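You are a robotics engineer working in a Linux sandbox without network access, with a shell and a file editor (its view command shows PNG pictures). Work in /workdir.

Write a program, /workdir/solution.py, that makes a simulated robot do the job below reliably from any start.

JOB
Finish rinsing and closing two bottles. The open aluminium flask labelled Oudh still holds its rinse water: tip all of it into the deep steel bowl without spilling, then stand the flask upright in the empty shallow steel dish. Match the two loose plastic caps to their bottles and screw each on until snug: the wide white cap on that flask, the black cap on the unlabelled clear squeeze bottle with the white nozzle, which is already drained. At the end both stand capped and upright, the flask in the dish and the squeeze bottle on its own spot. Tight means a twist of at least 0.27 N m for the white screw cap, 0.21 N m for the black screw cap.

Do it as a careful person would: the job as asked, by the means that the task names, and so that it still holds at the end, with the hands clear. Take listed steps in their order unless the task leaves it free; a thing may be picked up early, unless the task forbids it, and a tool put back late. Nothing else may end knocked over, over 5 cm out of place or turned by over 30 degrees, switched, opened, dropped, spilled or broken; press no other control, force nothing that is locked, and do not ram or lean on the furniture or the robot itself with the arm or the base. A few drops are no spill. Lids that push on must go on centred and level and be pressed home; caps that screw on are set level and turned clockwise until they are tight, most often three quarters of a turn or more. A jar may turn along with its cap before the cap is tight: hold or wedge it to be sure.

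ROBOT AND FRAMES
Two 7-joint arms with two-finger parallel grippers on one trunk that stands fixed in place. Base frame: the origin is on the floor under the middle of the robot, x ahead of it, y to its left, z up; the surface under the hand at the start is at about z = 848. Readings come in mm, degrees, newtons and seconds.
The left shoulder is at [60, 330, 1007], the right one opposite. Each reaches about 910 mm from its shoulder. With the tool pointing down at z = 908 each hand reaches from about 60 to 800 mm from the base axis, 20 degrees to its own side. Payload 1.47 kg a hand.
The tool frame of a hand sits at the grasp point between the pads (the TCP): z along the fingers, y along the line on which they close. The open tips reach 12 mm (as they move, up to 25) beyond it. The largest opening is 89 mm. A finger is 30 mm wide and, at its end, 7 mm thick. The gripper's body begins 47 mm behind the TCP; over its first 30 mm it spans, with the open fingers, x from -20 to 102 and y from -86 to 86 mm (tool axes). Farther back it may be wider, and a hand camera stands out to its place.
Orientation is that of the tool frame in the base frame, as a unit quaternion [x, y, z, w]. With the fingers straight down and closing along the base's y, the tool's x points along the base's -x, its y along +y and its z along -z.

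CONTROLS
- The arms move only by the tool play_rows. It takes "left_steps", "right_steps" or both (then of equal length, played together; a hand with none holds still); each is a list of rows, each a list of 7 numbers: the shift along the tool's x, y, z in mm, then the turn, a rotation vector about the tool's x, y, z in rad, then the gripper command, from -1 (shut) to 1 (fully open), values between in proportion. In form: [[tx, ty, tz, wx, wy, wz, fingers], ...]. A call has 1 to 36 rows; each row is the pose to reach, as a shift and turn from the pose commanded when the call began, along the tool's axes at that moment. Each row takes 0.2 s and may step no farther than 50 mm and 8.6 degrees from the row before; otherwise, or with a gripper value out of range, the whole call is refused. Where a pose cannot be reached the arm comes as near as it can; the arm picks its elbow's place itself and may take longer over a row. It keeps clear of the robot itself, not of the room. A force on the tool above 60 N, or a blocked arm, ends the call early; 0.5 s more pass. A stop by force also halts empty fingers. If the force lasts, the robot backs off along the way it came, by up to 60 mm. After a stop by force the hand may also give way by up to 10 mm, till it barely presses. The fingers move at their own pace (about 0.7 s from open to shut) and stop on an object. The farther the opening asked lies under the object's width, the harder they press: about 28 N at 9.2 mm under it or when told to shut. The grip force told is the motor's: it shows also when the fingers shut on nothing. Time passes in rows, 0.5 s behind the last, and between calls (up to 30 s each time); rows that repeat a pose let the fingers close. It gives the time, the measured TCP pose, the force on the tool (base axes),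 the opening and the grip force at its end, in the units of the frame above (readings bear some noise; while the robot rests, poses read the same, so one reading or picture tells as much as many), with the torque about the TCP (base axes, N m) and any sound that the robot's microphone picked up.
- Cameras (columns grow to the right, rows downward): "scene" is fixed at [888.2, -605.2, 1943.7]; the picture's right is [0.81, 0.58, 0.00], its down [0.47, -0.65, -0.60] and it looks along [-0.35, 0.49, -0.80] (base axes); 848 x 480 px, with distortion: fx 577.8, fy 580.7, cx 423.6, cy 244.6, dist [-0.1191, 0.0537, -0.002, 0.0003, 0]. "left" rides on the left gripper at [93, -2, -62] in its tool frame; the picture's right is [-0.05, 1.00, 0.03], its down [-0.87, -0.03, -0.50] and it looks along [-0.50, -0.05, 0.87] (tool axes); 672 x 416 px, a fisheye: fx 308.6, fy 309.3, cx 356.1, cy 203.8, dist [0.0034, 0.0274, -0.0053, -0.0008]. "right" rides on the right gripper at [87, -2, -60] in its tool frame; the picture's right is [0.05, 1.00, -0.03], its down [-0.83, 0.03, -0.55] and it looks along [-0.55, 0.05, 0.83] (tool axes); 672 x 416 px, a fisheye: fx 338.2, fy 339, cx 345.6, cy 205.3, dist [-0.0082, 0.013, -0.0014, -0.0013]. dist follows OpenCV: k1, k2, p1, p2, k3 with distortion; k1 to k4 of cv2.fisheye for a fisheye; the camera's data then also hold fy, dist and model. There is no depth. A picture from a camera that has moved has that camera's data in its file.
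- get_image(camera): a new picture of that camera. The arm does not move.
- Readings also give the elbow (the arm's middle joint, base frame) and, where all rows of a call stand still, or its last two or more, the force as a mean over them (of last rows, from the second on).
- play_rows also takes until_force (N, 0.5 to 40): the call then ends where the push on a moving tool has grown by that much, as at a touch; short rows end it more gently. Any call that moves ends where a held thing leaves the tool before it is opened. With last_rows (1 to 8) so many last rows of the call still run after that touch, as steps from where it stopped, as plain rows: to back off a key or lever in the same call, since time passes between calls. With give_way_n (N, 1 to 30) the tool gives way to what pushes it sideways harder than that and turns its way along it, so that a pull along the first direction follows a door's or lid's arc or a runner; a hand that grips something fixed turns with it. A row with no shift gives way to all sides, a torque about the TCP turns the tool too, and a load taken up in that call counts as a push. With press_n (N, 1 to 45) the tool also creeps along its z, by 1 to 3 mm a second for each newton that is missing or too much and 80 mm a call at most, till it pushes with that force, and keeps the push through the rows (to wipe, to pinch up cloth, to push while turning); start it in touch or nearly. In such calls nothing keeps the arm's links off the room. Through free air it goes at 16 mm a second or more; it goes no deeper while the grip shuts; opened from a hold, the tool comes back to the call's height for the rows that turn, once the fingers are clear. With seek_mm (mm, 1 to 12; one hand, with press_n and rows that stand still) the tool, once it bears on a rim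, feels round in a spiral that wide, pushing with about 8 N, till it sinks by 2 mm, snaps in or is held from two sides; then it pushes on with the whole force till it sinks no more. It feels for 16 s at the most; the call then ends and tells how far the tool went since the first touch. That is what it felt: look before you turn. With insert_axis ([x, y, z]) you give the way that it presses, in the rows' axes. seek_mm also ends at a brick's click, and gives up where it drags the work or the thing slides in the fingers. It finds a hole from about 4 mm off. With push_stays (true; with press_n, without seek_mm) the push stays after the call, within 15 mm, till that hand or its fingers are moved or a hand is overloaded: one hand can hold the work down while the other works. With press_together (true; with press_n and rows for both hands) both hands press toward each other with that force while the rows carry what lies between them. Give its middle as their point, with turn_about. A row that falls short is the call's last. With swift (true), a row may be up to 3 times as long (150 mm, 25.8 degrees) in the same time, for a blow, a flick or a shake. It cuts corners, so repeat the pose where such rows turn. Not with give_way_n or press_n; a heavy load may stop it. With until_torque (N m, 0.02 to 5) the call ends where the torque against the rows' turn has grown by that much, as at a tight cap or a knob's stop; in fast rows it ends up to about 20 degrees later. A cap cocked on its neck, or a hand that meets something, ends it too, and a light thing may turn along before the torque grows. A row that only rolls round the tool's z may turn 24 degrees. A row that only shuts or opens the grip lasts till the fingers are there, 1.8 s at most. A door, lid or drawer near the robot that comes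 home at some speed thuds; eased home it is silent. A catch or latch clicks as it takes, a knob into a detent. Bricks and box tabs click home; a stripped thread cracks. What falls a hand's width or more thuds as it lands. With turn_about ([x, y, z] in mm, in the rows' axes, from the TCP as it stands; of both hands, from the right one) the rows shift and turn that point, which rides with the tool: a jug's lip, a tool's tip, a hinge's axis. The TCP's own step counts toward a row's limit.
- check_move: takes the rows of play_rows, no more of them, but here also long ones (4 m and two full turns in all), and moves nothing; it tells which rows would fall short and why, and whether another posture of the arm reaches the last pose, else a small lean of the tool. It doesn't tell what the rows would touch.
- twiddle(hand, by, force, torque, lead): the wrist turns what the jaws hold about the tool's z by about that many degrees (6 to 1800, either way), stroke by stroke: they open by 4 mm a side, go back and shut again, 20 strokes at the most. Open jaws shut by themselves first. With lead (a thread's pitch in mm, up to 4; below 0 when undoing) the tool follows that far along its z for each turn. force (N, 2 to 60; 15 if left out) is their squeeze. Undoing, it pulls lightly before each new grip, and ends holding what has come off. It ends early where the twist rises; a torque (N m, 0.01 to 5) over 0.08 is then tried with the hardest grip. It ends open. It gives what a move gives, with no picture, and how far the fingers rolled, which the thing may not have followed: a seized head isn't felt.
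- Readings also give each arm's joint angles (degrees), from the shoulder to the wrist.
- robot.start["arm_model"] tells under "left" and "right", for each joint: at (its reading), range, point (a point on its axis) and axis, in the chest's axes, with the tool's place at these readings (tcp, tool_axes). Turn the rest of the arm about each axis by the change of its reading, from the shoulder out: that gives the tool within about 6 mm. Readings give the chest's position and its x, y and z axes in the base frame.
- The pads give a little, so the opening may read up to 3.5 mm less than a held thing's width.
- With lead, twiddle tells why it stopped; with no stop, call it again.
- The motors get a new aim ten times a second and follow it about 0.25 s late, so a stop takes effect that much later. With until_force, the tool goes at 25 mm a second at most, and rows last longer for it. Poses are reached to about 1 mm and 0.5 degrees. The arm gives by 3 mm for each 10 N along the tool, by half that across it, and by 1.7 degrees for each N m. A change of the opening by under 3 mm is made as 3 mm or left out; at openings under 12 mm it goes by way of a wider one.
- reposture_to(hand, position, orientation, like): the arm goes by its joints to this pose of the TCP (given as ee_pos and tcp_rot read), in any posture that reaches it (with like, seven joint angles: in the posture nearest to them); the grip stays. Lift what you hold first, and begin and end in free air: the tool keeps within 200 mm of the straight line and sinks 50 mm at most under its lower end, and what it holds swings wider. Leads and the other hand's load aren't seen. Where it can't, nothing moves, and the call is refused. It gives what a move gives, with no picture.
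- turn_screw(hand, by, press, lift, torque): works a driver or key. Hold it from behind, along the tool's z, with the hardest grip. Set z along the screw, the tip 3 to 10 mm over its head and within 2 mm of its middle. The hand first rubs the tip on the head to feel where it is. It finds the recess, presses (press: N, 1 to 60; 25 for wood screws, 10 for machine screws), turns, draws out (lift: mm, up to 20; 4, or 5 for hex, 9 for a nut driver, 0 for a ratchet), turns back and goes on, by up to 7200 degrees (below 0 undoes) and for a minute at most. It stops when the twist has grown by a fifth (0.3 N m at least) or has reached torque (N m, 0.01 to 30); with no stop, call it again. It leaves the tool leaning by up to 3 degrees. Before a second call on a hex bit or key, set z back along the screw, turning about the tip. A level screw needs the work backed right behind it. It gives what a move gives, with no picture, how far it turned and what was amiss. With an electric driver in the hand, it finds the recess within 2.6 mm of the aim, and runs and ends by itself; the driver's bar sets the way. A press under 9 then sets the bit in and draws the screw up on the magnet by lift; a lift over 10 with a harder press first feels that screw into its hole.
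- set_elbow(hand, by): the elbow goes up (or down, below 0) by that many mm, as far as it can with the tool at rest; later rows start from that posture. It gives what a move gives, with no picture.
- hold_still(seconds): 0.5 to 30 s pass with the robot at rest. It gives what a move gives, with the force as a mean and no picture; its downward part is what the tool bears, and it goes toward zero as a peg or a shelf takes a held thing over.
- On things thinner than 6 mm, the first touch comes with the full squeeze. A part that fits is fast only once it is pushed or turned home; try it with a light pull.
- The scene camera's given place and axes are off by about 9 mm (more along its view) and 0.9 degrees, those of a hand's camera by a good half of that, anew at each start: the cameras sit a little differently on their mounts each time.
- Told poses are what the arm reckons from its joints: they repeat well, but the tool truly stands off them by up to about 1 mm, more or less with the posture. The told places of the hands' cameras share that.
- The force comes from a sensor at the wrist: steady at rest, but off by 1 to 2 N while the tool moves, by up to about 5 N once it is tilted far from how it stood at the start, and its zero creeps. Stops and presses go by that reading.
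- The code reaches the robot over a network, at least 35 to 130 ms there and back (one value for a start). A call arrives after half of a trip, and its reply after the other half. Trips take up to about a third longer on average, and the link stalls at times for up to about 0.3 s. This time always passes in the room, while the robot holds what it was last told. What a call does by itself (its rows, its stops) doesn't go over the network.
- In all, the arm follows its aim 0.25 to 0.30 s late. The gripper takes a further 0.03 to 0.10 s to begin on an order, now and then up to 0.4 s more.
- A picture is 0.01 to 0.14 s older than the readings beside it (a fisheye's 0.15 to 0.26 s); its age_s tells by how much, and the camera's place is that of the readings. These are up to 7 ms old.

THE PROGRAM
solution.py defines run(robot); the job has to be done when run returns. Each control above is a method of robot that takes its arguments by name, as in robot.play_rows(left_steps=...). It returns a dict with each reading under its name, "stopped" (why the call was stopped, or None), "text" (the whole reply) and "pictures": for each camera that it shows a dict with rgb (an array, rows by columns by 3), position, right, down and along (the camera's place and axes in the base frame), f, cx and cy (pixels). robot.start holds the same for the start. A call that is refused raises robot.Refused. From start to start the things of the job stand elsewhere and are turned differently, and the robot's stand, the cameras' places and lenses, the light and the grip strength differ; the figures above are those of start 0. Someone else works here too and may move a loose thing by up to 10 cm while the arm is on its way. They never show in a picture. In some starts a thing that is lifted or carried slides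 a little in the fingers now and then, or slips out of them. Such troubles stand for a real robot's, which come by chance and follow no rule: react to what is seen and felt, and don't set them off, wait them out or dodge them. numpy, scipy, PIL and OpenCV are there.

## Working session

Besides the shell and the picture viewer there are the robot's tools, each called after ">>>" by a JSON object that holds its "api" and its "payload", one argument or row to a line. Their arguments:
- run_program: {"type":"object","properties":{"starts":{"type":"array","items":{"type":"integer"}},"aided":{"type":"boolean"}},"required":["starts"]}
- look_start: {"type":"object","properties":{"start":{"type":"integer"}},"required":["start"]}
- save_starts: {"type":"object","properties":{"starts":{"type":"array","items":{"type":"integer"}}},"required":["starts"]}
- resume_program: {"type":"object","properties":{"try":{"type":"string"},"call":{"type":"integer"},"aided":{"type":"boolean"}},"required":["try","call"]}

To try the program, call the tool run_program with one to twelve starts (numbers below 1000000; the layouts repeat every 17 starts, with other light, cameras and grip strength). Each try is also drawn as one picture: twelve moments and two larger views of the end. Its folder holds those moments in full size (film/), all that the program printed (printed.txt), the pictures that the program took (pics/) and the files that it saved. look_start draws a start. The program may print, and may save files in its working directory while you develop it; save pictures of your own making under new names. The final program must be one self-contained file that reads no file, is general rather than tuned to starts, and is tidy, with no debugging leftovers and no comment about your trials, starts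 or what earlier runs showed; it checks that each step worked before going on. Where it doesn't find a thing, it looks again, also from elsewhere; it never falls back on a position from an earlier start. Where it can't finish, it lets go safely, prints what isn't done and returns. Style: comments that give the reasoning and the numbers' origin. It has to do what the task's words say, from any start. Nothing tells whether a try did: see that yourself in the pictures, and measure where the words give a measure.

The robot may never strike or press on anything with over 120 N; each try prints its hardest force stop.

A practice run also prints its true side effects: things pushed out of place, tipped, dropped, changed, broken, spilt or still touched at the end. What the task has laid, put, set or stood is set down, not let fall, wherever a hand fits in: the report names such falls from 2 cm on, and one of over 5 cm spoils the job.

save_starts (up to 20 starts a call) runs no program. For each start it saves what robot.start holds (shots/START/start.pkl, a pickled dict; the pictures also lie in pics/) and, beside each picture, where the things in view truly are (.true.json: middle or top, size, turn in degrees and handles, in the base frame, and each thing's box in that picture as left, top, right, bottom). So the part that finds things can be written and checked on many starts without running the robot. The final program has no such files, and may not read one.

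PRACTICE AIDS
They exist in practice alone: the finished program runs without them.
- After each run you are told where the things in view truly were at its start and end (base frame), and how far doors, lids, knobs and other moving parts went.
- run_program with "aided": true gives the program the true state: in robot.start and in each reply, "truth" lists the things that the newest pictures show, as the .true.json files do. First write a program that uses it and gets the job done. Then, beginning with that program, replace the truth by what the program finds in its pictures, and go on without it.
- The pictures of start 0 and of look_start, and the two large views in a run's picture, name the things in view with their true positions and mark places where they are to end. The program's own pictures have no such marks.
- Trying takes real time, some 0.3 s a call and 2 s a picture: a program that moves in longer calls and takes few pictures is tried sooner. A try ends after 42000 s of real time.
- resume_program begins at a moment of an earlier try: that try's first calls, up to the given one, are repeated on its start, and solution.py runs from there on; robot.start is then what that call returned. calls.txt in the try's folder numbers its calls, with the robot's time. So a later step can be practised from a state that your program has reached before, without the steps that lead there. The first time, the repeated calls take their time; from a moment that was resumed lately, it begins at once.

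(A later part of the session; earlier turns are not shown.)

```bash
cd /workdir; cat src/p3*; cat src/p4*
```

```text
def table_height(views, cloth_z):
    """The plane under the block on which the views agree about the wood's grain, and where they do."""
    grid = Grid(3, (300, -400), (900, 400))
    bare = [v.valid & ~v.reddish for v in views]
    heights = cloth_z - np.arange(90, 170, 3.0)
    scores = np.array([agreement(views, grid, z, bare, 4).sum() for z in heights])
    top = np.argsort(scores)[-4:]
    a, b, _ = np.polyfit(heights[top] - heights[0], scores[top], 2)
    z = heights[0] - b / (2 * a)
    score = blur(agreement(views, grid, z, bare, 4), 4)
    return z, grid.at(z)[score > np.percentile(score, 60)]


def hull_of(mask):
    filled = np.zeros(mask.shape, np.uint8)
    cv2.fillConvexPoly(filled, cv2.convexHull(cv2.findNonZero(mask.astype(np.uint8))), 1)
    return filled > 0


def median_at(view, points, image):
    values, seen = view.sample(points[None, ::4], image, view.valid)
    return np.median(values[seen > 0.99], axis=0) if (seen > 0.99).sum() > 30 else None


class Room:
    """The table, the cloth-covered block on it and a height map of all that stands about."""

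    def __init__(self, views, cloth_z):
        self.cloth_z = cloth_z
        self.table_z, self.wood_samples = table_height(views, cloth_z)
        self.grid = grid = Grid(4)
        core = ndimage.binary_erosion(cloth_area(views, grid, cloth_z)[0], iterations=6)
        self.cloth_samples = grid.at(cloth_z)[core]
        for view in views:
            self.segment(view)
        self.block = hull_of(largest(self.share(views, "cloth", cloth_z - 3) > 0.8))
        self.table = hull_of(largest(self.share(views, "wood", self.table_z) > 0.6))
        self.ground = np.where(self.block, cloth_z, self.table_z)
        self.rises = self.carve(views)

    def share(self, views, kind, z):
        """Share of the views that show this kind of surface at each cell of the plane z."""
        pairs = [v.sample(self.grid.at(z), getattr(v, kind), v.valid) for v in views]
        return sum(a * b for a, b in pairs) / np.maximum(sum(b for _, b in pairs), 2)

    def cell(self, image, xy):
        """A map's values at these places."""
        ij = np.clip(np.rint((xy[..., :2] - self.grid.low) / self.grid.step).astype(int), 0, np.array(image.shape) - 1)
        return image[ij[..., 0], ij[..., 1]]

    def segment(self, view):
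        """Sort a view's pixels into wood, cloth and things, by the colours that both have in that very picture."""
        level = np.log(blur(view.rgb, 1.2) + 8)
        tint = level[..., :2] - level[..., 1:]
        wood_tint = median_at(view, self.wood_samples, tint)
        cloth_tint = median_at(view, self.cloth_samples, tint)
        if wood_tint is None:
            wood_tint = cloth_tint - (0.35, 0) if cloth_tint is not None else np.median(tint[view.valid], axis=0)
        limit = wood_tint[0] + 0.2 if cloth_tint is None else (wood_tint[0] + cloth_tint[0]) / 2
        cloth = (tint[..., 0] > limit) & (tint[..., 1] > (wood_tint if cloth_tint is None else cloth_tint)[1] - 0.3)
        wood = (np.linalg.norm(tint - wood_tint, axis=2) < 0.16) & view.valid & ~cloth

        def relative(channel, mask):
            return channel - blur(channel * mask, 22) / (blur(mask, 22) + 1e-6)

        # Steel mirrors the wood's colour, but darker; clear plastic is paler than what it stands on.
        wood &= np.abs(relative(level[..., 1], wood)) < 0.25
        shift = np.hypot(relative(tint[..., 0], wood), relative(tint[..., 1], wood))
        wood &= (np.abs(relative(level[..., 1], wood)) < 0.17) & (shift < 0.08)
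        ground = cloth & (relative(level[..., 0], cloth) > 0)
        pale = (relative(level[..., 2], ground) > 0.08) & (relative(tint[..., 0], ground) < -0.07)
        view.things = morph(morph(~wood & ~cloth | cloth & pale, cv2.MORPH_OPEN, 3), cv2.MORPH_CLOSE, 9)
        view.wood, view.cloth = wood, cloth

    def carve(self, views):
        """Height of the things over the ground: over each footprint, the top at which most views show a thing."""
        backed = []
        for view in views:
            pixels = np.dstack(np.indices(view.grey.shape)[::-1]).astype(float)
            # Only the table and the cloth are known backgrounds, and the block hides what is low behind it.
            on_block = self.cell(self.block, view.on_plane(pixels, self.cloth_z))
            on_table = self.cell(self.table, view.on_plane(pixels, self.table_z)) & ~on_block
            usable = view.valid * (view.rays(pixels)[..., 2] < -0.05)
            backed.append((usable * (on_table | on_block), usable * on_table))
        border = ndimage.binary_dilation(self.block, iterations=8) & ~ndimage.binary_erosion(self.block, iterations=4)
        rises = np.zeros(self.block.shape)
        footprints = None
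        for rise in np.arange(4, 220, 6):
            points = self.grid.at(self.ground + rise)
            votes = seen = 0
            for view, masks in zip(views, backed):
                thing, above, below = view.sample(points, view.things, *masks)
                weight = np.where(points[..., 2] > self.cloth_z, above, below)
                votes, seen = votes + thing * weight, seen + weight
            filled = (votes > 0.7 * seen) & (seen > 1.5)
            if footprints is None:
                footprints = ndimage.binary_opening(filled & ~border & (self.table | self.block), np.ones((2, 2)))
            rises[filled & footprints & (rise < rises + 60)] = rise + 3
        return rises


def arc(radius, height, part, channel, sign=1, count=12):
    """Points of a level circle's edge; angles count from the side that faces the camera."""
    low, high = {"all": (0, 360), "near": (-80, 80), "far": (100, 260)}[part]
    a = np.radians(low + (high - low) * (np.arange(count) + 0.5) / count)
    return [(radius * c, radius * s, height, -s, c, 0, channel, sign) for c, s in zip(np.cos(a), np.sin(a))]


def flanks(radius, low, high, channel, sign=1, count=3):
    """Points of an upright cylinder's two outlines."""
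    return [(0, side * radius, h, 0, 0, 1, channel, sign) for side in (-1, 1) for h in np.linspace(low, high, count)]


BRIGHT, PALE, RED = range(3)

# The edges of each thing, in mm from the middle of its foot, and the channel that is higher (1) or lower (-1) inside.
EDGES = {
    "flask": arc(12.3, 122, "all", BRIGHT, -1, 20) + arc(17.3, 104, "near", BRIGHT, 1, 10) + flanks(29, 40, 75, RED, -1),
    "bottle": arc(9.6, 94.5, "far", PALE) + flanks(10.5, 80, 90, PALE, 1, 4) + arc(11.2, 79, "near", PALE, 1, 6),
    "white cap": arc(17.2, 15.5, "all", PALE, 1, 24) + arc(17.2, 1, "near", RED, -1, 6),
    "black cap": arc(12.6, 26, "all", RED, -1, 20) + flanks(13, 6, 20, BRIGHT, -1) + arc(12.6, 1.5, "near", BRIGHT, -1, 8),
    "capped flask": arc(17.2, 126, "all", PALE, 1, 24) + flanks(29, 40, 75, RED, -1),
    "capped bottle": arc(12.6, 106, "all", RED, -1, 20) + flanks(13, 86, 100, BRIGHT, -1) + arc(12.6, 82, "near", BRIGHT, -1, 8),
    "bowl": arc(41, 6, "far", BRIGHT, 1, 16) + arc(57.5, 65, "far", RED, -1, 16) + arc(56, 64, "near", BRIGHT, 1, 16),
    "dish": arc(41, 3, "all", BRIGHT, 1, 24) + arc(50.5, 16, "all", RED, -1, 24),
}
EDGES = {name: np.array(rows, float) for name, rows in EDGES.items()}


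def channels(view):
    """Brightness, paleness (blue, which wood and cloth lack) and redness, as bytes in which a clear step is 24."""
    if not hasattr(view, "channels"):
        level = np.log(blur(view.rgb, 0.7) / 12 + 1)
        red = level[..., 0] - (level[..., 1] + level[..., 2]) / 2
        steps = np.dstack([level.mean(2) / 0.35, level[..., 2] / 0.5, 4 + red / 0.16, view.valid])
        view.channels = np.rint(24 * steps).clip(0, 255).astype(np.uint8)
    return view.channels


def contrast(view, edges, feet, width, ups):
    """For a thing at each of these feet: how clearly the view shows each edge point (-1 to 1), and whether it can."""
    ups = np.broadcast_to(ups, feet.shape)
    sideways = np.cross(ups, view.place - feet)
    sideways /= np.linalg.norm(sideways, axis=1, keepdims=True)
    frame = np.stack([np.cross(sideways, ups), sideways, ups], 1)
    # Seen from its foot's side, the near and far halves of a thing's circles change roles.
    frame[:, 0] *= np.sign(((view.place - feet) * ups).sum(1, keepdims=True) - edges[:, 2].mean())
    points = feet[:, None] + edges[:, :3] @ frame
    sight = points - view.place
    across = np.cross(edges[:, 3:6] @ frame, sight)
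    outward = (edges[:, :3] * (1, 1, 0)) @ frame
    # Never closer to the edge than 1.3 pixels, which is the lens's blur.
    reach = np.maximum(width, 1.3 * np.linalg.norm(sight, axis=2) / view.f[0])
    across *= (np.sign((across * outward).sum(2)) * reach / np.linalg.norm(across, axis=2))[..., None]
    inner, outer = (view.sample(points + side * across, channels(view))[0] / 24 for side in (-1, 1))
    step = (inner - outer)[:, np.arange(len(edges)), edges[:, 6].astype(int)]
    seen = np.minimum(inner[..., 3], outer[..., 3]) > 0.99
    return np.tanh(np.where(edges[:, 7], step * edges[:, 7], np.abs(step))) * seen, seen


def evidence(views, edges, feet, width, ups=UP):
    """Mean clearness of a thing's edges over the views; what is mostly out of sight gets little."""
    parts = [contrast(view, edges, feet, width, ups) for view in views]
    seen = sum(s.mean(1) for _, s in parts)
    return sum(c.mean(1) for c, _ in parts) / np.maximum(seen, min(0.7 * len(views), 4))


def refine(views, edges, foot):
    """The foot near this one at which the edges fit best, and the evidence there."""
    for step, width in ((1.5, 2.0), (0.5, 1.0), (0.2, 0.8)):
        offsets = np.array(list(itertools.product(range(-4, 5), range(-4, 5), [0]))) * step
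        scores = evidence(views, edges, foot + offsets, width)
        weights = np.exp((scores - scores.max()) / 0.01)
        foot = foot + weights @ offsets / weights.sum()
    return foot, evidence(views, edges, foot[None], 2.0)[0]


def search(views, edges, feet):
    """The likeliest places of a thing among these feet, as (foot, evidence), the best first."""
    scores = np.concatenate([evidence(views, edges, part, 3.0) for part in np.array_split(feet, 1 + len(feet) // 1000)])
    found = []
    for _ in range(4):
        foot = feet[scores.argmax()]
        found.append(refine(views, edges, foot))
        scores[np.linalg.norm(feet - foot, axis=1) < 30] = -1
    return sorted(found, key=lambda f: -f[1])


def outline(radius, low, high, channel, sign=1, count=3):
    """Points all round a cylinder's outline, whichever way it is seen."""
    return (flanks(radius, 0.8 * low + 0.2 * high, 0.2 * low + 0.8 * high, channel, sign, count)
            + arc(radius, low, "near", channel, sign, 4) + arc(radius, high, "far", channel, sign, 4))


# The edges of each thing when it lies on its side. Of the clear bottle's body, only a faint paleness shows.
BODY = flanks(22.5, 8, 62, PALE) + arc(21, 1, "near", PALE, 1, 2)
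LYING_EDGES = {
    "flask": outline(26, 1, 92, PALE, 1, 4)[:-4] + flanks(14, 104, 118, PALE, 1, 2) + arc(13, 123, "far", PALE, 1, 2),
    "capped flask": outline(26, 1, 92, PALE, 1, 4)[:-4] + flanks(17, 112, 124, PALE, 1, 2) + arc(17, 126, "far", PALE, 1, 2),
    "bottle": outline(10.5, 78, 94.5, PALE, 1, 2) + flanks(3, 100, 100, PALE, 1, 1) + BODY,
    "capped bottle": outline(13, 80, 106, BRIGHT, -1, 2) + BODY,
    "white cap": outline(17, 0, 15.5, PALE, 1, 2),
    "black cap": outline(13, 0, 26, BRIGHT, -1),
}
LYING_EDGES = {name: np.array(rows, float) for name, rows in LYING_EDGES.items()}


def search_lying(views, edges, kind, places, azimuths=range(0, 360, 15)):
    """For a thing on its side near these places: the ground under its middle, where its top points, and the evidence."""
    def scores(tries, width):
        tops = heading(tries[:, 3])
        return evidence(views, edges, tries[:, :3] + kind.tiers[0][0] * UP - kind.middle * tops, width, tops)

    tries = np.array([(*place, azimuth) for place in places for azimuth in azimuths])
    coarse = np.concatenate([scores(tries[first:first + 2000], 4) for first in range(0, len(tries), 2000)])
    steps = np.array(list(itertools.product(range(-3, 4), range(-3, 4), [0], range(-6, 7))))
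    found = []
    for best in tries[np.argsort(coarse)[-8:]]:
        for size in (2, 1):
            best = best + size * steps[scores(best + size * steps, size + 1).argmax()]
        found.append((best[:3], heading(best[3]), scores(best[None], 2)[0]))
    return max(found, key=lambda f: f[2])


def cap_top(view, kind, foot, top):
    """Where a cap's top points: as given, unless this close view looks at one of its ends and shows otherwise."""
    radius = kind.tiers[0][0]
    middle = foot + (kind.middle if top[2] else radius) * UP
    facing = top * np.sign(top @ (view.place - middle))
    if facing @ (view.place - middle) < 0.55 * np.linalg.norm(view.place - middle):
        return top
    hollow = evidence([view], np.array(arc(radius - 1.8, kind.middle, "all", BRIGHT, -1, 24)), middle[None], 0.9, facing)[0]
    return top


def mark_glassware(views, room):
    """Enter the glass beaker and the roll-on bottle where the height map misses them: their floors show as pale discs."""
    wood = ndimage.binary_erosion(room.table & ~room.block, iterations=12) & (np.abs(room.grid.xy[..., 1]) < 450)
    mapped = room.rises > 0
    # Bare wood and cloth show such a disc with less evidence than this. Of the beaker, the map may hold a mere speck.
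    for ground, taken, radius, height, least in ((wood, morph(mapped, cv2.MORPH_OPEN, 3), 19.5, 59, 0.2),
                                                 (room.block, mapped, 8.5, 66, 0.38)):
        cells = room.grid.at(room.ground)[ground & ~ndimage.binary_dilation(taken, iterations=7)]
        foot, clearness = search(views, np.array(arc(radius, 2, "all", PALE, 1, 16)), cells)[0]
        if clearness > least:
            room.rises[apart(room.grid.xy, foot) < radius + 4] = height


def speckle(views, foot):
    """How uneven a dish's floor looks from above: under 0.1 when it is empty, over 0.2 with small parts on it."""
    floor = foot + Grid(3, (-21, -21), (22, 22)).at(4)
    looks = [view.sample(floor, channels(view))[0] / 24 for view in views if (view.place - foot)[2] > 0.6 * apart(view.place, foot)]
    return np.median([look[..., :3].std((0, 1)).mean() for look in looks if look[..., 3].min() > 0.99] or [1])


# What the camera of the holding hand sees of each thing, from 4 to 12 cm off; a sign of 0 takes a step either way.
HELD_EDGES = {
    "flask": arc(12.7, 122.7, "all", BRIGHT, -1, 20) + arc(17, 106, "all", BRIGHT, 1, 20) + arc(12.6, 106, "all", BRIGHT, 1, 20),
    "bottle": arc(9.8, 94.5, "far", PALE) + arc(11.2, 79, "near", PALE) + arc(1.2, 104, "all", BRIGHT, -1, 8),
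    "white cap": arc(17, 15.5, "far", PALE, 0) + arc(17, 15.5, "near", BRIGHT, 0, 8) + arc(17.2, 0.5, "near", PALE, 0),
    "black cap": arc(12.6, 26, "far", BRIGHT, 0) + arc(12.6, 26, "near", BRIGHT, 1, 8) + arc(12.6, 1, "near", BRIGHT, -1),
    "capped flask": arc(17, 126, "all", PALE, 1, 24),
    "capped bottle": arc(12.8, 106, "far", RED, -1) + arc(12.8, 106, "near", BRIGHT, 0),
}
HELD_EDGES = {name: np.array(rows, float) for name, rows in HELD_EDGES.items()}


def past_the_top(view, edges, feet, ups):
    """Which edge points the thing's own top leaves in sight: narrower edges are seen through it, others round it."""
    (x, y, height), radius = edges[:, :3].T, np.linalg.norm(edges[:, :2], axis=1)
    rim, sight = radius[height.argmax()], view.place - feet
    share = (height.max() - height) / ((sight * ups).sum(1, keepdims=True) - height)
    passing = np.hypot(x + share * (np.linalg.norm(np.cross(sight, ups), axis=1, keepdims=True) - x), y - share * y)
    return (share == 0) | np.where(radius < rim - 0.05, passing < rim - 0.7, passing > rim + 1.7)


def slide_seen(view, edges, foot, up):
    """Foot and added lean of a thing in the jaws that was last known at this foot, and the evidence for them.

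    Between flat pads it can only shift in their plane and lean about the line on which they close.
    """
    tcp, axes, _ = view.tool
    top, gripped = edges[:, 2].max(), (tcp - foot) @ up
    slide = np.zeros(4)
    for counts, steps, width in (((17, 0, 10, 2), (2, 0, 2, 6), 1.5), ((3, 2, 3, 7), (1, 1, 1, 2), 0.7),
                                 ((2, 2, 2, 3), (0.4, 0.4, 0.4, 1), 0.4)):
        slides = slide + np.array(list(itertools.product(*[range(-n, n + 1) for n in counts]))) * steps
        slides = slides[np.abs(slides[:, 3]) < 16]
        ups = Rotation.from_rotvec(np.radians(slides[:, 3:]) * axes[:, 1]).apply(up)
        feet = foot + top * (up - ups) + slides[:, :3] @ axes.T
        clear, seen = contrast(view, edges, feet, width, ups)
        # What is hidden speaks neither for nor against; where the picture leaves a choice, the smaller slide wins.
        clearness = np.where(seen & past_the_top(view, edges, feet, ups), clear, 0.4).mean(1)
        size = np.c_[(feet - foot + gripped * (ups - up)) @ axes, slides[:, 3]] / (8, 4, 5, 9)
        best = np.argmax(clearness - 0.03 * np.linalg.norm(size, axis=1))
        slide = slides[best]
    return feet[best], slide[3], clearness[best]
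```

```bash
cd /workdir; cat src/p5*; cat src/p6*
```

```text
def hand_balls(gap):
    """Balls (x, y, z, radius; tool axes) that fill out a hand, its camera and its wrist; the pads' come first."""
    face, tip = gap / 2, fingertip(gap)
    pads = [(x, face + 4, tip - z, 7.5) for x in (-8, 8) for z in (7, 22, 37)]
    links = [(0, face + 14, tip - 48, 14), (0, min(face + 36, 72), tip - 68, 16), (0, min(face + 30, 68), -72, 17)]
    body = [(0, 12, -68, 22), (0, 36, -68, 22), (0, 22, -100, 35), (0, 18, -135, 39), (-36, 10, -90, 18), (-36, 10, -110, 18)]
    paired = [(x, side * y, z, r) for x, y, z, r in pads + links + body for side in (-1, 1)]
    camera = [(93, 0, -77, 24), (72, 0, -100, 14), (52, 0, -116, 14)]
    return np.array(paired + camera + [(0, 0, -z, 45) for z in (170, 215, 260)], float)


PAD_BALLS = 12


class Arm:
    """Kinematics of one arm from the model that the robot tells; it works on many postures (radians) at once."""

    def __init__(self, start, hand):
        model = start["arm_model"][hand]
        origin, chest = np.array(start["chest position"]), np.array(start["chest axes"])
        self.side = SIDE[hand]
        self.zero = np.radians(model["at"])
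        self.limits = np.radians(model["range"]).T
        self.points = np.array(model["point"]) @ chest + origin
        self.hinges = np.array(model["axis"]) @ chest
        self.hinges /= np.linalg.norm(self.hinges, axis=1, keepdims=True)
        self.skew = np.array([np.cross(np.eye(3), hinge) for hinge in self.hinges])
        self.tcp = np.array(model["tcp"]) @ chest + origin
        self.axes = Rotation.from_matrix((np.array(model["tool_axes"]) @ chest).T).as_matrix()
        self.shoulder = self.points[1]
        self.length = sum(np.linalg.norm(self.points[3] - self.points[j]) for j in (1, 5))

    def forward(self, joints):
        """TCP, tool axes, and a point and the direction of each joint's axis."""
        rotation, shift = np.tile(np.eye(3), (len(joints), 1, 1)), np.zeros((len(joints), 3))
        points, hinges = [], []
        for j, change in enumerate((joints - self.zero).T[..., None, None]):
            points.append(rotation @ self.points[j] + shift)
            hinges.append(rotation @ self.hinges[j])
            skew = self.skew[j]
            rotation = rotation @ (np.eye(3) + np.sin(change) * skew + (1 - np.cos(change)) * (skew @ skew))
            shift = points[-1] - rotation @ self.points[j]
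        return rotation @ self.tcp + shift, rotation @ self.axes, np.stack(points, 1), np.stack(hinges, 1)

    def solve(self, joints, poses, rounds, upright=0):
        """Postures for these poses by damped least squares, and which of them get there.

        With upright, the spare freedom is used to keep the elbow over the arm (third joint at zero).
        """
        wanted = tool_axes(poses)
        for count in range(rounds + 1):
            tcp, axes, points, hinges = self.forward(joints)
            rest = Rotation.from_matrix(wanted @ axes.transpose(0, 2, 1)).as_rotvec()
            # 300 mm, about the length of hand and wrist, weigh as much as one radian.
            error = np.hstack([(poses[:, :3] - tcp) / 300, rest, -upright * joints[:, 2:3]])
            if count == rounds:
                return joints, np.linalg.norm(error[:, :6], axis=1) < 1 / 300
            slopes = np.dstack([np.cross(hinges, tcp[:, None] - points) / 300, hinges, np.zeros((len(joints), 7))])
            slopes[:, 2, 6] = upright
            step = (slopes @ np.linalg.solve(slopes.transpose(0, 2, 1) @ slopes + 1e-3 * np.eye(7), error[..., None]))[..., 0]
            joints = np.clip(joints + step / np.maximum(1, np.abs(step).max(1, keepdims=True) / 0.5), *self.limits)

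    def postures(self, poses):
        """All postures with the elbow up that reach these poses, and the number of the pose for each."""
        wrists = np.radians(list(itertools.product((-120, 0, 120), (-50, 70), (-110, 110))))
        numbers = np.repeat(np.arange(len(poses)), len(wrists))
        seeds = np.hstack([np.tile(np.radians([25, 10, 0, 110]), (len(numbers), 1)), np.tile(wrists, (len(poses), 1))])
        joints, reached = self.solve(seeds, poses[numbers], 22, upright=0.3)
        joints, numbers = joints[reached], numbers[reached]
        distinct = np.unique(np.c_[numbers, np.rint(joints[:, 4:] / 0.8)], axis=0, return_index=True)[1]
        return joints[distinct], numbers[distinct]

    def balls(self, joints, tool_balls):
        """Middles and radii of the tool's balls and of the arm's, the shoulder's end last."""
        tcp, axes, points, hinges = self.forward(joints)
        elbow, wrist = points[:, 3], points[:, 5]
        back = hinges[:, 4] * np.sign(((elbow - wrist) * hinges[:, 4]).sum(1, keepdims=True))
        # The forearm bends round the wrist on one side, and the elbow's motor stands out on the same side.
        forearm = ((0, 0), (0, 55), (75, 72), (145, 35), (200, 0), (265, 0), (325, 0))
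        arm = [wrist + along * back + aside * self.side * hinges[:, 5] for along, aside in forearm]
        arm += [elbow, elbow + 65 * self.side * hinges[:, 3], (elbow + self.shoulder) / 2]
        middles = np.hstack([tcp[:, None] + tool_balls[:, :3] @ axes.transpose(0, 2, 1), np.stack(arm, 1)])
        # The robot places its elbow itself, up to 10 degrees from where it is foreseen: hence 14 mm more.
        return middles, np.r_[tool_balls[:, 3], 14 + np.array([56, 48, 32, 48, 48, 52, 55, 58, 56, 60])]

    def strain(self, joints):
        """Cost of being near a joint's end, the arm's full stretch or the wrist's singular posture, and of an elbow swung out."""
        margin = np.degrees(np.minimum(joints - self.limits[0], self.limits[1] - joints).min(1))
        slack = self.length - np.linalg.norm(self.forward(joints)[2][:, 5] - self.shoulder, axis=1)
        elbow, wrist = np.degrees(np.abs(joints[:, [2, 5]])).T
        return 2 * np.exp(-margin / 5) + 3 * np.exp(-slack / 8) + 2 * np.exp(-wrist / 9) + (elbow / 60) ** 2


@dataclass(frozen=True)
class Kind:
    """A thing's measures in mm, taken from its pictures and from the opening that the fingers read on it."""

    tiers: tuple  # radius and top of the upright cylinders that enclose it
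    width: float = 0  # the opening on it
    middle: float = 0  # the height at which it is gripped
    depth: float = 0  # how far beyond the TCP the tool's z then meets its axis
    balls: tuple = ()  # height and radius of the balls that stand for it when it is carried
    seat: float = 0  # of a bottle: the height of its cap's rim where the thread begins
    tight: float = 0  # of a cap: the twist asked, N m


KINDS = {
    "flask": Kind(((29, 90), (18, 131)), 55.7, 54, 7, ((22, 30), (50, 29), (75, 29), (112, 18)), seat=114),
    "bottle": Kind(((23, 76), (13, 108)), 43.9, 51, 7, ((17, 24), (55, 24), (95, 14)), seat=84),
    "white cap": Kind(((17, 16),), 33.1, 7.8, 19, ((10, 15),), tight=0.27),
    "black cap": Kind(((13, 26),), 26.1, 13, 19, ((12, 14),), tight=0.21),
    "bowl": Kind(((58, 65),)),
    "dish": Kind(((50, 17),)),
}
CAP_OF = {"flask": "white cap", "bottle": "black cap"}
LIP_HEIGHT, LIP_RADIUS = 123, 13
DISH_FLOOR = 4
STROKE = 80
# The hand's pitches for a standing bottle, for a cap, and, a quarter turn back from the first, for what lies on its side.
SIDE_PITCHES, TOP_PITCHES, BACK_PITCHES = (58, 67, 76, 85), (0, 12, 24, 36), (-32, -23, -14, -5)


def opening_for(name):
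    """Bottles are met with open fingers; round a cap 12 mm a side will do, which keeps the knuckles in."""
    return OPEN if name in CAP_OF else KINDS[name].width + 24


def offset_for(name, pitch):
    """From the TCP to the foot of a thing that is gripped as planned, in load axes. A hand that leans back has it lying."""
    kind, along = KINDS[name], turn("y", -pitch) @ -UP
    # The fingertips' lower corners stay 3 mm over the ground; a cap is taken as low as that allows.
    height = (kind.depth - fingertip(kind.width)) * along[2] + 15 * abs(along[0]) + 3
    if name in CAP_OF:
        height = max(height, kind.width / 2) if pitch < 0 else kind.middle
    return kind.depth * along - height * UP


def close_view(grip):
    """The pose near a grip from which the camera shows the thing and its surroundings, the hand still above them."""
    return shifted(grip, 125 * UP - 70 * heading(grip[AZIMUTH]) if grip[PITCH] - grip[TILT] > 40 else 70 * UP)


def between(first, last, count):
    return np.linspace(first, last, count + 1)[1:]


def outside(sideways, above):
    """Distance from an upright prism, given that from its wall and that from its top."""
    return np.hypot(np.maximum(sideways, 0), np.maximum(above, 0)) + np.minimum(np.maximum(sideways, above), 0)


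class Terrain:
    """Distances from the block and from the things that are no part of the job."""

    def __init__(self, room, feet):
        self.room = room
        # At this height a hand may sink by 50 mm and roll its camera under, and still passes over the squeeze bottle.
        self.travel_z = room.cloth_z + 250
        step, xy = room.grid.step, room.grid.xy
        self.from_block = step * (ndimage.distance_transform_edt(~room.block) - ndimage.distance_transform_edt(room.block))
        rises = room.rises.copy()
        for name, foot in feet.items():
            rises[apart(xy, foot) < KINDS[name].tiers[0][0] + 18] = 0
        self.from_clutter = step * ndimage.distance_transform_edt(rises == 0)
        self.from_edge = step * ndimage.distance_transform_edt(np.pad(room.table | room.block, 1))[1:-1, 1:-1]
        self.voxel = 2 * step
        tops = ndimage.maximum_filter(np.where(rises > 0, room.ground + rises, 0), 2)[::2, ::2]
        filled = room.table_z + self.voxel * np.arange(60) < tops[..., None]
        filled[0, 0, 0] = True
        self.field = self.voxel * (ndimage.distance_transform_edt(~filled) - 0.5)

    def clutter(self, points):
        index = np.rint((points - np.r_[self.room.grid.low, self.room.table_z]) / self.voxel).astype(int)
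        return self.field[tuple(np.moveaxis(np.clip(index, 0, np.array(self.field.shape) - 1), -1, 0))]

    def ground(self, points):
        """Distance from the table and the block, whose cloth hangs out 15 mm beyond the outline of its top."""
        z = points[..., 2]
        return np.minimum(z - self.room.table_z, outside(self.room.cell(self.from_block, points) - 15, z - self.room.cloth_z))


@dataclass
class Way:
    """One way for a hand: where it ends, what it costs so far, and its legs as (name, poses, postures)."""

    hand: str
    pose: np.ndarray
    joints: np.ndarray
    cost: float = 0.0
    legs: tuple = ()
    offset: np.ndarray = None  # from the TCP to the foot of the gripped thing, in load axes

    def leg(self, name):
        return next(poses for key, poses, _ in self.legs if key == name)

    def postures(self, name):
        return next(joints for key, _, joints in self.legs if key == name)

    def foot(self):
        return self.pose[:3] + load_axes(self.pose) @ self.offset

    def carried(self, direction, pose):
        """What a direction of the thing at its grip has become when the hand is at this pose."""
        return np.round(tool_axes(pose) @ tool_axes(self.leg("grip")[0]).T @ direction, 6)

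    def holding_at(self, foot, change=0):
        """The pose that has the gripped thing on this foot, the hand turned by that change of azimuth."""
        pose = turned(self.pose, change)
        return np.r_[foot - load_axes(pose) @ self.offset, pose[3:]]


def cheapest(ways, count):
    return sorted(ways, key=lambda way: way.cost)[:count]


@dataclass
class Planner:
    """Lays out a hand's moves leg by leg, trying many ways at once and keeping those with most room."""

    arms: dict
    terrain: Terrain
    feet: dict
    bodies: dict  # for each hand, the balls that the other hand has to keep clear of
    fallen: dict  # for each thing that does not stand, where its top points
    bottle_turn: float = 0  # how far the squeeze bottle is turned from how it stood

    def moved(self, name, foot):
        return replace(self, feet={**self.feet, name: foot})

    def with_cap(self, bottle):
        """The planner that knows a place for this bottle's cap: on its neck, unless it lies about."""
        cap = CAP_OF[bottle]
        return self if cap in self.feet else self.moved(cap, self.feet[bottle] + KINDS[bottle].seat * UP)

    def beside(self, hand, joints, gap):
        """The planner for the other hand while this one is in any of these postures."""
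        middles, radii = self.arms[hand].balls(joints, hand_balls(gap))
        return replace(self, bodies={**self.bodies, hand: (middles.reshape(-1, 3), np.tile(radii, len(joints)))})

    def crowding(self, hand, middles, radii, skip):
        """Cost of what is near these balls (one set of them a row); infinite where they touch."""
        # The pads are meant to come close to the ground, so they count as 15 mm higher.
        raised = middles + 15 * UP * (np.arange(len(radii)) < PAD_BALLS)[:, None]
        room = (self.terrain.ground(raised) - radii).min(1) + 4
        for name, foot in self.feet.items():
            if name not in skip:
                sideways, height = apart(middles, foot), middles[..., 2] - foot[2]
                for radius, top in KINDS[name].tiers:
                    room = np.minimum(room, (outside(sideways - radius, height - top) - radii).min(1))
        others, other_radii = self.bodies[OTHER[hand]]
        gaps = (cdist(middles.reshape(-1, 3), others) - other_radii).min(1).reshape(len(middles), -1) - radii
        # The hand stays 170 mm ahead of the base axis, clear of the arms' feet and the post between them.
        room = np.minimum.reduce([room, gaps.min(1), (middles[..., 0] - radii)[:, :len(hand_balls(0))].min(1) - 170])
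        # The clutter's heights are estimates that err on the high side, so they only weigh and never forbid.
        clutter = (self.terrain.clutter(middles) - radii).min(1)
        return np.where(room > 2, 3 * np.exp(-np.maximum(room, 0) / 9), np.inf) + 3 * np.exp(-clutter / 12).clip(max=30)

    def extend(self, ways, leg, routes, gap, load=None, skip=()):
        """Continue each way by each of its routes (poses and their own cost); drop what is out of reach or blocked."""
        longer = []
        for hand, arm in self.arms.items():
            options = [(way, *route) for way in ways if way.hand == hand for route in routes(way)]
            if not options:
                continue
            poses = np.array([route for _, route, _ in options])
            joints = np.repeat([[way.joints] for way, _, _ in options], poses.shape[1] + 1, axis=1)
            worst, alive = np.zeros(len(options)), np.arange(len(options))
            for step in range(poses.shape[1]):
                before, pose = joints[alive, step], poses[alive, step]
                after, reached = arm.solve(before, pose, 4)
                middles, radii = arm.balls(after, hand_balls(gap))
                if load:
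                    # However a fallen thing is turned, none of it is over 80 mm from its grip.
                    heights, sizes = np.array([(28, 80)] if load in self.fallen else KINDS[load].balls).T
                    local = np.array([options[i][0].offset for i in alive])[:, None] + heights[:, None] * UP
                    middles = np.hstack([middles, pose[:, None, :3] + local @ load_axes(pose).transpose(0, 2, 1)])
                    radii = np.r_[radii, sizes]
                # A joint that has to swing far from one pose to the next is passing a singularity.
                swing = np.degrees(np.abs(after - before).max(1))
                cost = self.crowding(hand, middles, radii, (load, *skip)) + arm.strain(after) + (swing / 42) ** 4
                joints[alive, step + 1], worst[alive] = after, np.maximum(worst[alive], cost)
                alive = alive[reached & np.isfinite(cost) & (swing < 50)]
                if not len(alive):
                    break
            for i in alive:
                way, route, cost = options[i]
                longer.append(replace(way, pose=route[-1], joints=joints[i, -1], cost=way.cost + cost + worst[i],
                                      legs=way.legs + ((leg, route, joints[i, 1:]),)))
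        return cheapest(longer, len(longer))

    def openings(self, hands, poses):
        """Ways that begin at any of these poses, in any posture."""
        return [Way(hand, poses[number], joints) for hand in hands for joints, number in zip(*self.arms[hand].postures(poses))]

    def grips(self, hands, name, pitches, azimuths=range(-180, 180, 12)):
        """Ways down to a thing, ending with the fingers round it."""
        poses = np.array([pose_at(self.feet[name] - turn("z", azimuth) @ offset_for(name, pitch), azimuth, pitch)
                          for azimuth in azimuths for pitch in pitches])
        # The posture is chosen at the grip, where it matters most, and followed back up from there.
        ways = self.extend(self.openings(hands, poses), "grip", lambda way: [([way.pose], 0)], opening_for(name),
                           skip=self.stack(name))
        ways = [replace(way, offset=offset_for(name, way.pose[PITCH])) for way in ways]
        return [replace(way, pose=way.leg("grip")[0], joints=way.postures("grip")[0]) for way in self.leave(ways, name, "approach")]

    def stack(self, name):
        """A bottle, or a cap with whatever it sits on or in."""
        return [name] if name in CAP_OF else [other for other, foot in self.feet.items()
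                                              if apart(foot, self.feet[name]) < KINDS[other].tiers[0][0]]

    def leave(self, ways, name, leg="leave"):
        """Take the open hand off a thing: to where its camera shows all of it, then to travel height."""
        def routes(way):
            close = close_view(way.pose)
            inward = heading(bearing(self.arms[way.hand].shoulder - close[:3]))
            # The arm reaches less far when it is high.
            for back in (0, 80, 160):
                high = shifted(close, back * inward + UP * max(self.terrain.travel_z - close[2], 0))
                yield np.vstack([between(way.pose, close, 4), between(close, high, 4)]), back / 1000

        best = {}
        for way in self.extend(ways, leg, routes, opening_for(name), skip=self.stack(name)):
            best.setdefault(tuple(map(id, way.legs[:-1])), way)
        return list(best.values())

    def carry(self, ways, name, foot, clearance, count=30):
        """Lift a thing and take it upright to at least this far over a foot; lower and less turned is better."""
        width = KINDS[name].width

        def lifts(way):
            aloft = min(self.terrain.ground(way.foot()), 35)
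            # A thing that has tilted in the fingers is set upright again, as far as the hand has room for that.
            for rise, tilt in itertools.product((35, 75, 120, 170, 230), {0, way.pose[TILT] / 2, way.pose[TILT]}):
                top = shifted(way.pose, (rise - aloft) * UP)
                top[TILT] = tilt
                yield between(way.pose, top, 2), rise / 400 + abs(tilt) / 5

        def crossings(way):
            for change in range(-120, 121, 15):
                poses = between(way.pose, way.holding_at(foot + clearance * UP, change), 8)
                # What height is still missing is gained in the first five eighths of the way.
                poses[:, 2] = way.pose[2] + max(poses[-1, 2] - way.pose[2], 0) * np.minimum(np.arange(1, 9) / 5, 1)
                yield poses, ((change + self.bottle_turn) / 18) ** 2 if name == "bottle" else abs(change) / 500

        lifted = self.extend(cheapest(ways, count), "lift", lifts, width, skip=[name])
        return self.extend(lifted, "cross", crossings, width, load=name)

    def lower(self, ways, name, foot, skip=()):
        """Take a carried thing straight down onto a foot."""
        def routes(way):
            return [(between(way.pose, way.holding_at(foot), 3), 0)]
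        return self.extend(ways, "lower", routes, KINDS[name].width, skip=[name, *skip])

    def place(self, ways, name, foot, count=30):
        """Carry a thing to a foot, set it down and leave it."""
        return self.leave(self.lower(self.carry(ways, name, foot, 45, count), name, foot), name)

    def pour(self, ways):
        """Carry the flask over the bowl and tip it about its lip; the ways end upright again."""
        rim = self.feet["bowl"] + KINDS["bowl"].tiers[0][1] * UP
        # The lip is held 15 mm off the bowl's middle, on the side that is farthest from the block.
        sides = rim + 15 * heading(np.arange(0, 360, 15))
        aim = sides[np.argmax(self.terrain.ground(rim + 4 * (sides - rim)))]
        # The flask's shoulder slopes by 30 degrees, so the last water leaves at 120; 135 makes sure of it.
        tilts = np.arange(15, 136, 15.0)

        def routes(way):
            # Turning about the vertical while tipping lets the wrist stay clear of the block and of its own limits.
            for swing, drift, (height, rise) in itertools.product(range(-90, 91, 20), range(-90, 91, 30),
                                                                  ((28, 25), (50, 25), (70, 30))):
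                # A steep hand has its camera near the flask's axis, in the stream's way if it tips sideways.
                if 20 < abs(swing) <= way.pose[PITCH] + 15:
                    poses = np.tile(way.pose, (len(tilts), 1))
                    poses[:, TILT], poses[:, SWING] = tilts, swing
                    poses[:, AZIMUTH] += drift * (tilts / tilts[-1]) ** 1.5
                    # The lip comes down as the body swings clear of the rim, and rises again for the camera's sake.
                    level = height + (153 - height) * np.cos(np.radians(tilts)).clip(0) ** 1.4 + rise * (tilts / 30 - 3.5).clip(0)
                    # The stream arcs forward, so the lip stays 8 mm short.
                    lip = aim + level[:, None] * UP - 8 * heading(poses[:, AZIMUTH] - swing)
                    poses[:, :3] = lip - load_axes(poses) @ (way.offset + LIP_HEIGHT * UP + LIP_RADIUS * heading(-swing))
                    yield poses, (height - 28) / 50 + abs(drift) / 400

        over = one_each(self.carry(ways, "flask", aim, 28), 50)
        tipped = self.extend(over, "tip", routes, KINDS["flask"].width, load="flask")
        return one_each([replace(way, pose=way.leg("cross")[-1], joints=way.postures("cross")[-1]) for way in tipped], 12)

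    def screw(self, ways, bottle):
        """Carry a cap onto its bottle, unless it sits there, and make one clockwise stroke with room to open."""
        cap, seat = CAP_OF[bottle], self.feet[bottle] + KINDS[bottle].seat * UP
        if bottle not in self.stack(cap):
            ways = self.lower(one_each(self.carry(ways, cap, seat, 45, 4), 60), cap, seat, skip=[bottle])
        return self.extend(ways, "stroke", lambda way: [(between(way.pose, turned(way.pose, -STROKE), 5), 0)],
                           KINDS[cap].width + 10, skip=[bottle, cap])

    def lookouts(self, hands, targets):
        """Poses at travel height from which the camera has a free view of these points."""
        middle = targets.mean(0)
        poses = np.array([pose_at(middle, azimuth, pitch) for azimuth in range(-180, 180, 20) for pitch in (35, 50, 62, 72)])
        place, along = (tool_axes(poses) @ vector for vector in ((90, 0, -61), (-0.5, 0, 0.87)))
        distance = (middle[2] - self.terrain.travel_z - place[:, 2]) / along[:, 2]
        poses[:, :3] -= place + distance[:, None] * along

        def routes(way):
            camera = way.pose[:3] + tool_axes(way.pose) @ (90, 0, -61)
            sight = np.linspace(targets, camera, 25)[1:].reshape(-1, 3)
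            others, radii = self.bodies[OTHER[way.hand]]
            hidden = (cdist(sight, others) < radii).any(1) | (self.terrain.ground(sight) < 0)
            return [([way.pose], 4 * hidden.reshape(24, -1).any(0).mean() + abs(way.pose[PITCH] - 55) / 60)]
        return self.extend(self.openings(hands, poses), "look", routes, OPEN)

    def free_spots(self, name, count):
        """Feet with much room round them, on the table or the block, near the middle of both arms' reach."""
        terrain, room = self.terrain, self.terrain.room
        # The block's top rounds off within 25 mm of its outline, and beside the block the hands need room.
        from_slope = np.maximum(-terrain.from_block - 8, terrain.from_block - 50)
        free = np.minimum.reduce([terrain.from_clutter, terrain.from_edge, from_slope]
                                 + [apart(room.grid.xy, foot) - KINDS[other].tiers[0][0] for other, foot in self.feet.items()
                                    if other != name])
        cost = np.where(free > 60, 3 * np.exp(-free / 45) + apart(room.grid.xy, np.array([480, 0])) / 300, np.inf)
        spots = []
        while len(spots) < count and np.isfinite(cost.min()):
            spots.append(room.grid.at(room.ground)[np.unravel_index(cost.argmin(), cost.shape)])
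            cost[apart(room.grid.xy, spots[-1]) < 70] = np.inf
        return spots

    def shift(self, name, foot):
        """Ways to pick a thing up and stand it on another foot. A cap that is far off is taken with the hand leaning."""
        return self.place(self.grips(HANDS, name, SIDE_PITCHES if name in CAP_OF else TOP_PITCHES), name, foot, 12)

    def righting(self, name, spot):
        """Ways to lift a fallen thing, give it a quarter turn about the line on which the jaws close, and set it on a spot.

        Where it lies too tight for the grip that this needs, it is laid on the spot as it is.
        """
        top, width = self.fallen[name], KINDS[name].width
        pitches = BACK_PITCHES if name in CAP_OF else (BACK_PITCHES[0], *TOP_PITCHES[1::2], SIDE_PITCHES[0])

        def lifts(way):
            return [(between(way.pose, shifted(way.pose, rise * UP), 3), rise / 400) for rise in (80, 150, 230)]

        def crossings(way):
            for change, quarter in itertools.product(range(-180, 181, 36), (-90, 0, 90)):
                last = pose_at((*spot[:2], way.pose[2]), way.pose[AZIMUTH] + change, way.pose[PITCH] + quarter)
                if BACK_PITCHES[0] <= last[PITCH] <= max(SIDE_PITCHES if name in CAP_OF else pitches):
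                    yield between(way.pose, last, 10), 7 * (1 - way.carried(top, last)[2]) + abs(change) / 500

        ways = self.grips(HANDS, name, pitches, bearing(top) + np.arange(0, 360, 24 if top[2] else 180))
        ways = self.extend(one_each(ways, 60), "lift", lifts, width, skip=[name])
        ways = self.extend(ways, "cross", crossings, width, load=name)
        ways = [replace(way, offset=offset_for(name, way.pose[PITCH])) for way in ways[:100]]
        ways = self.leave(self.lower(ways, name, spot), name)
        # What is left on its side has to lie well for the next grip.
        again = [(heading(way.pose[AZIMUTH]), way.cost) for way in self.moved(name, spot).grips(HANDS, name, pitches[:1])]
        for way in ways:
            after = way.carried(top, way.pose)
            way.cost += 0 if after[2] else min([9] + [cost for toward, cost in again if toward @ after > 0.99])
        return cheapest(ways, 1)

    def closing_here(self, bottle):
        """Cost and ways for one hand to hold a bottle where it stands while the other fetches its cap and screws."""
        cap, pairs = CAP_OF[bottle], [(np.inf, None, None)]

        def screwing(planner, hand):
            return planner.screw(planner.grips([hand], cap, [0]), bottle)[:1]

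        for hand in HANDS:
            if screwing(self.with_cap(bottle), OTHER[hand]):
                for hold in self.grips([hand], bottle, [84])[:5]:
                    for way in screwing(self.with_cap(bottle).beside(hand, hold.joints[None], KINDS[bottle].width), OTHER[hand]):
                        pairs.append((hold.cost + way.cost, hold, way))
        return min(pairs, key=lambda pair: pair[0])

    def arrangement(self, bottle):
        """What has to be moved where, if anything, so that a bottle can be closed with room to spare."""
        def choices(planner, name, count):
            yield 0, planner, {}
            for foot in planner.free_spots(name, count):
                for way in planner.shift(name, foot)[:1]:
                    # Each extra carry is a risk of its own; a bottle also has to be carried back.
                    yield (way.cost + 1.5) * (2 if name == bottle else 1), planner.moved(name, foot), {name: foot}

        cap, least, best = CAP_OF[bottle], np.inf, {}
        for bottle_cost, planner, bottle_move in choices(self, bottle, 5):
            for cap_cost, both, cap_move in choices(planner, cap, 2 * (cap in self.feet)):
                # Closing itself costs about 1.5 even in the open, since the two hands work so close together.
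                if bottle_cost + cap_cost + 1.5 >= least:
                    break
                cost = bottle_cost + cap_cost + both.closing_here(bottle)[0]
                if cost < least:
                    least, best = cost, {**bottle_move, **cap_move}
            if least < 4.5:
                break
        return best


def one_each(ways, count):
    """The cheapest ways, but only one for each attitude of the hand and its wrist."""
    kept = {}
    for way in cheapest(ways, len(ways)):
        kept.setdefault((way.hand, round(way.pose[AZIMUTH] / 15), way.pose[PITCH], *np.rint(way.joints[4:] / 1.5)), way)
    return list(kept.values())[:count]
```

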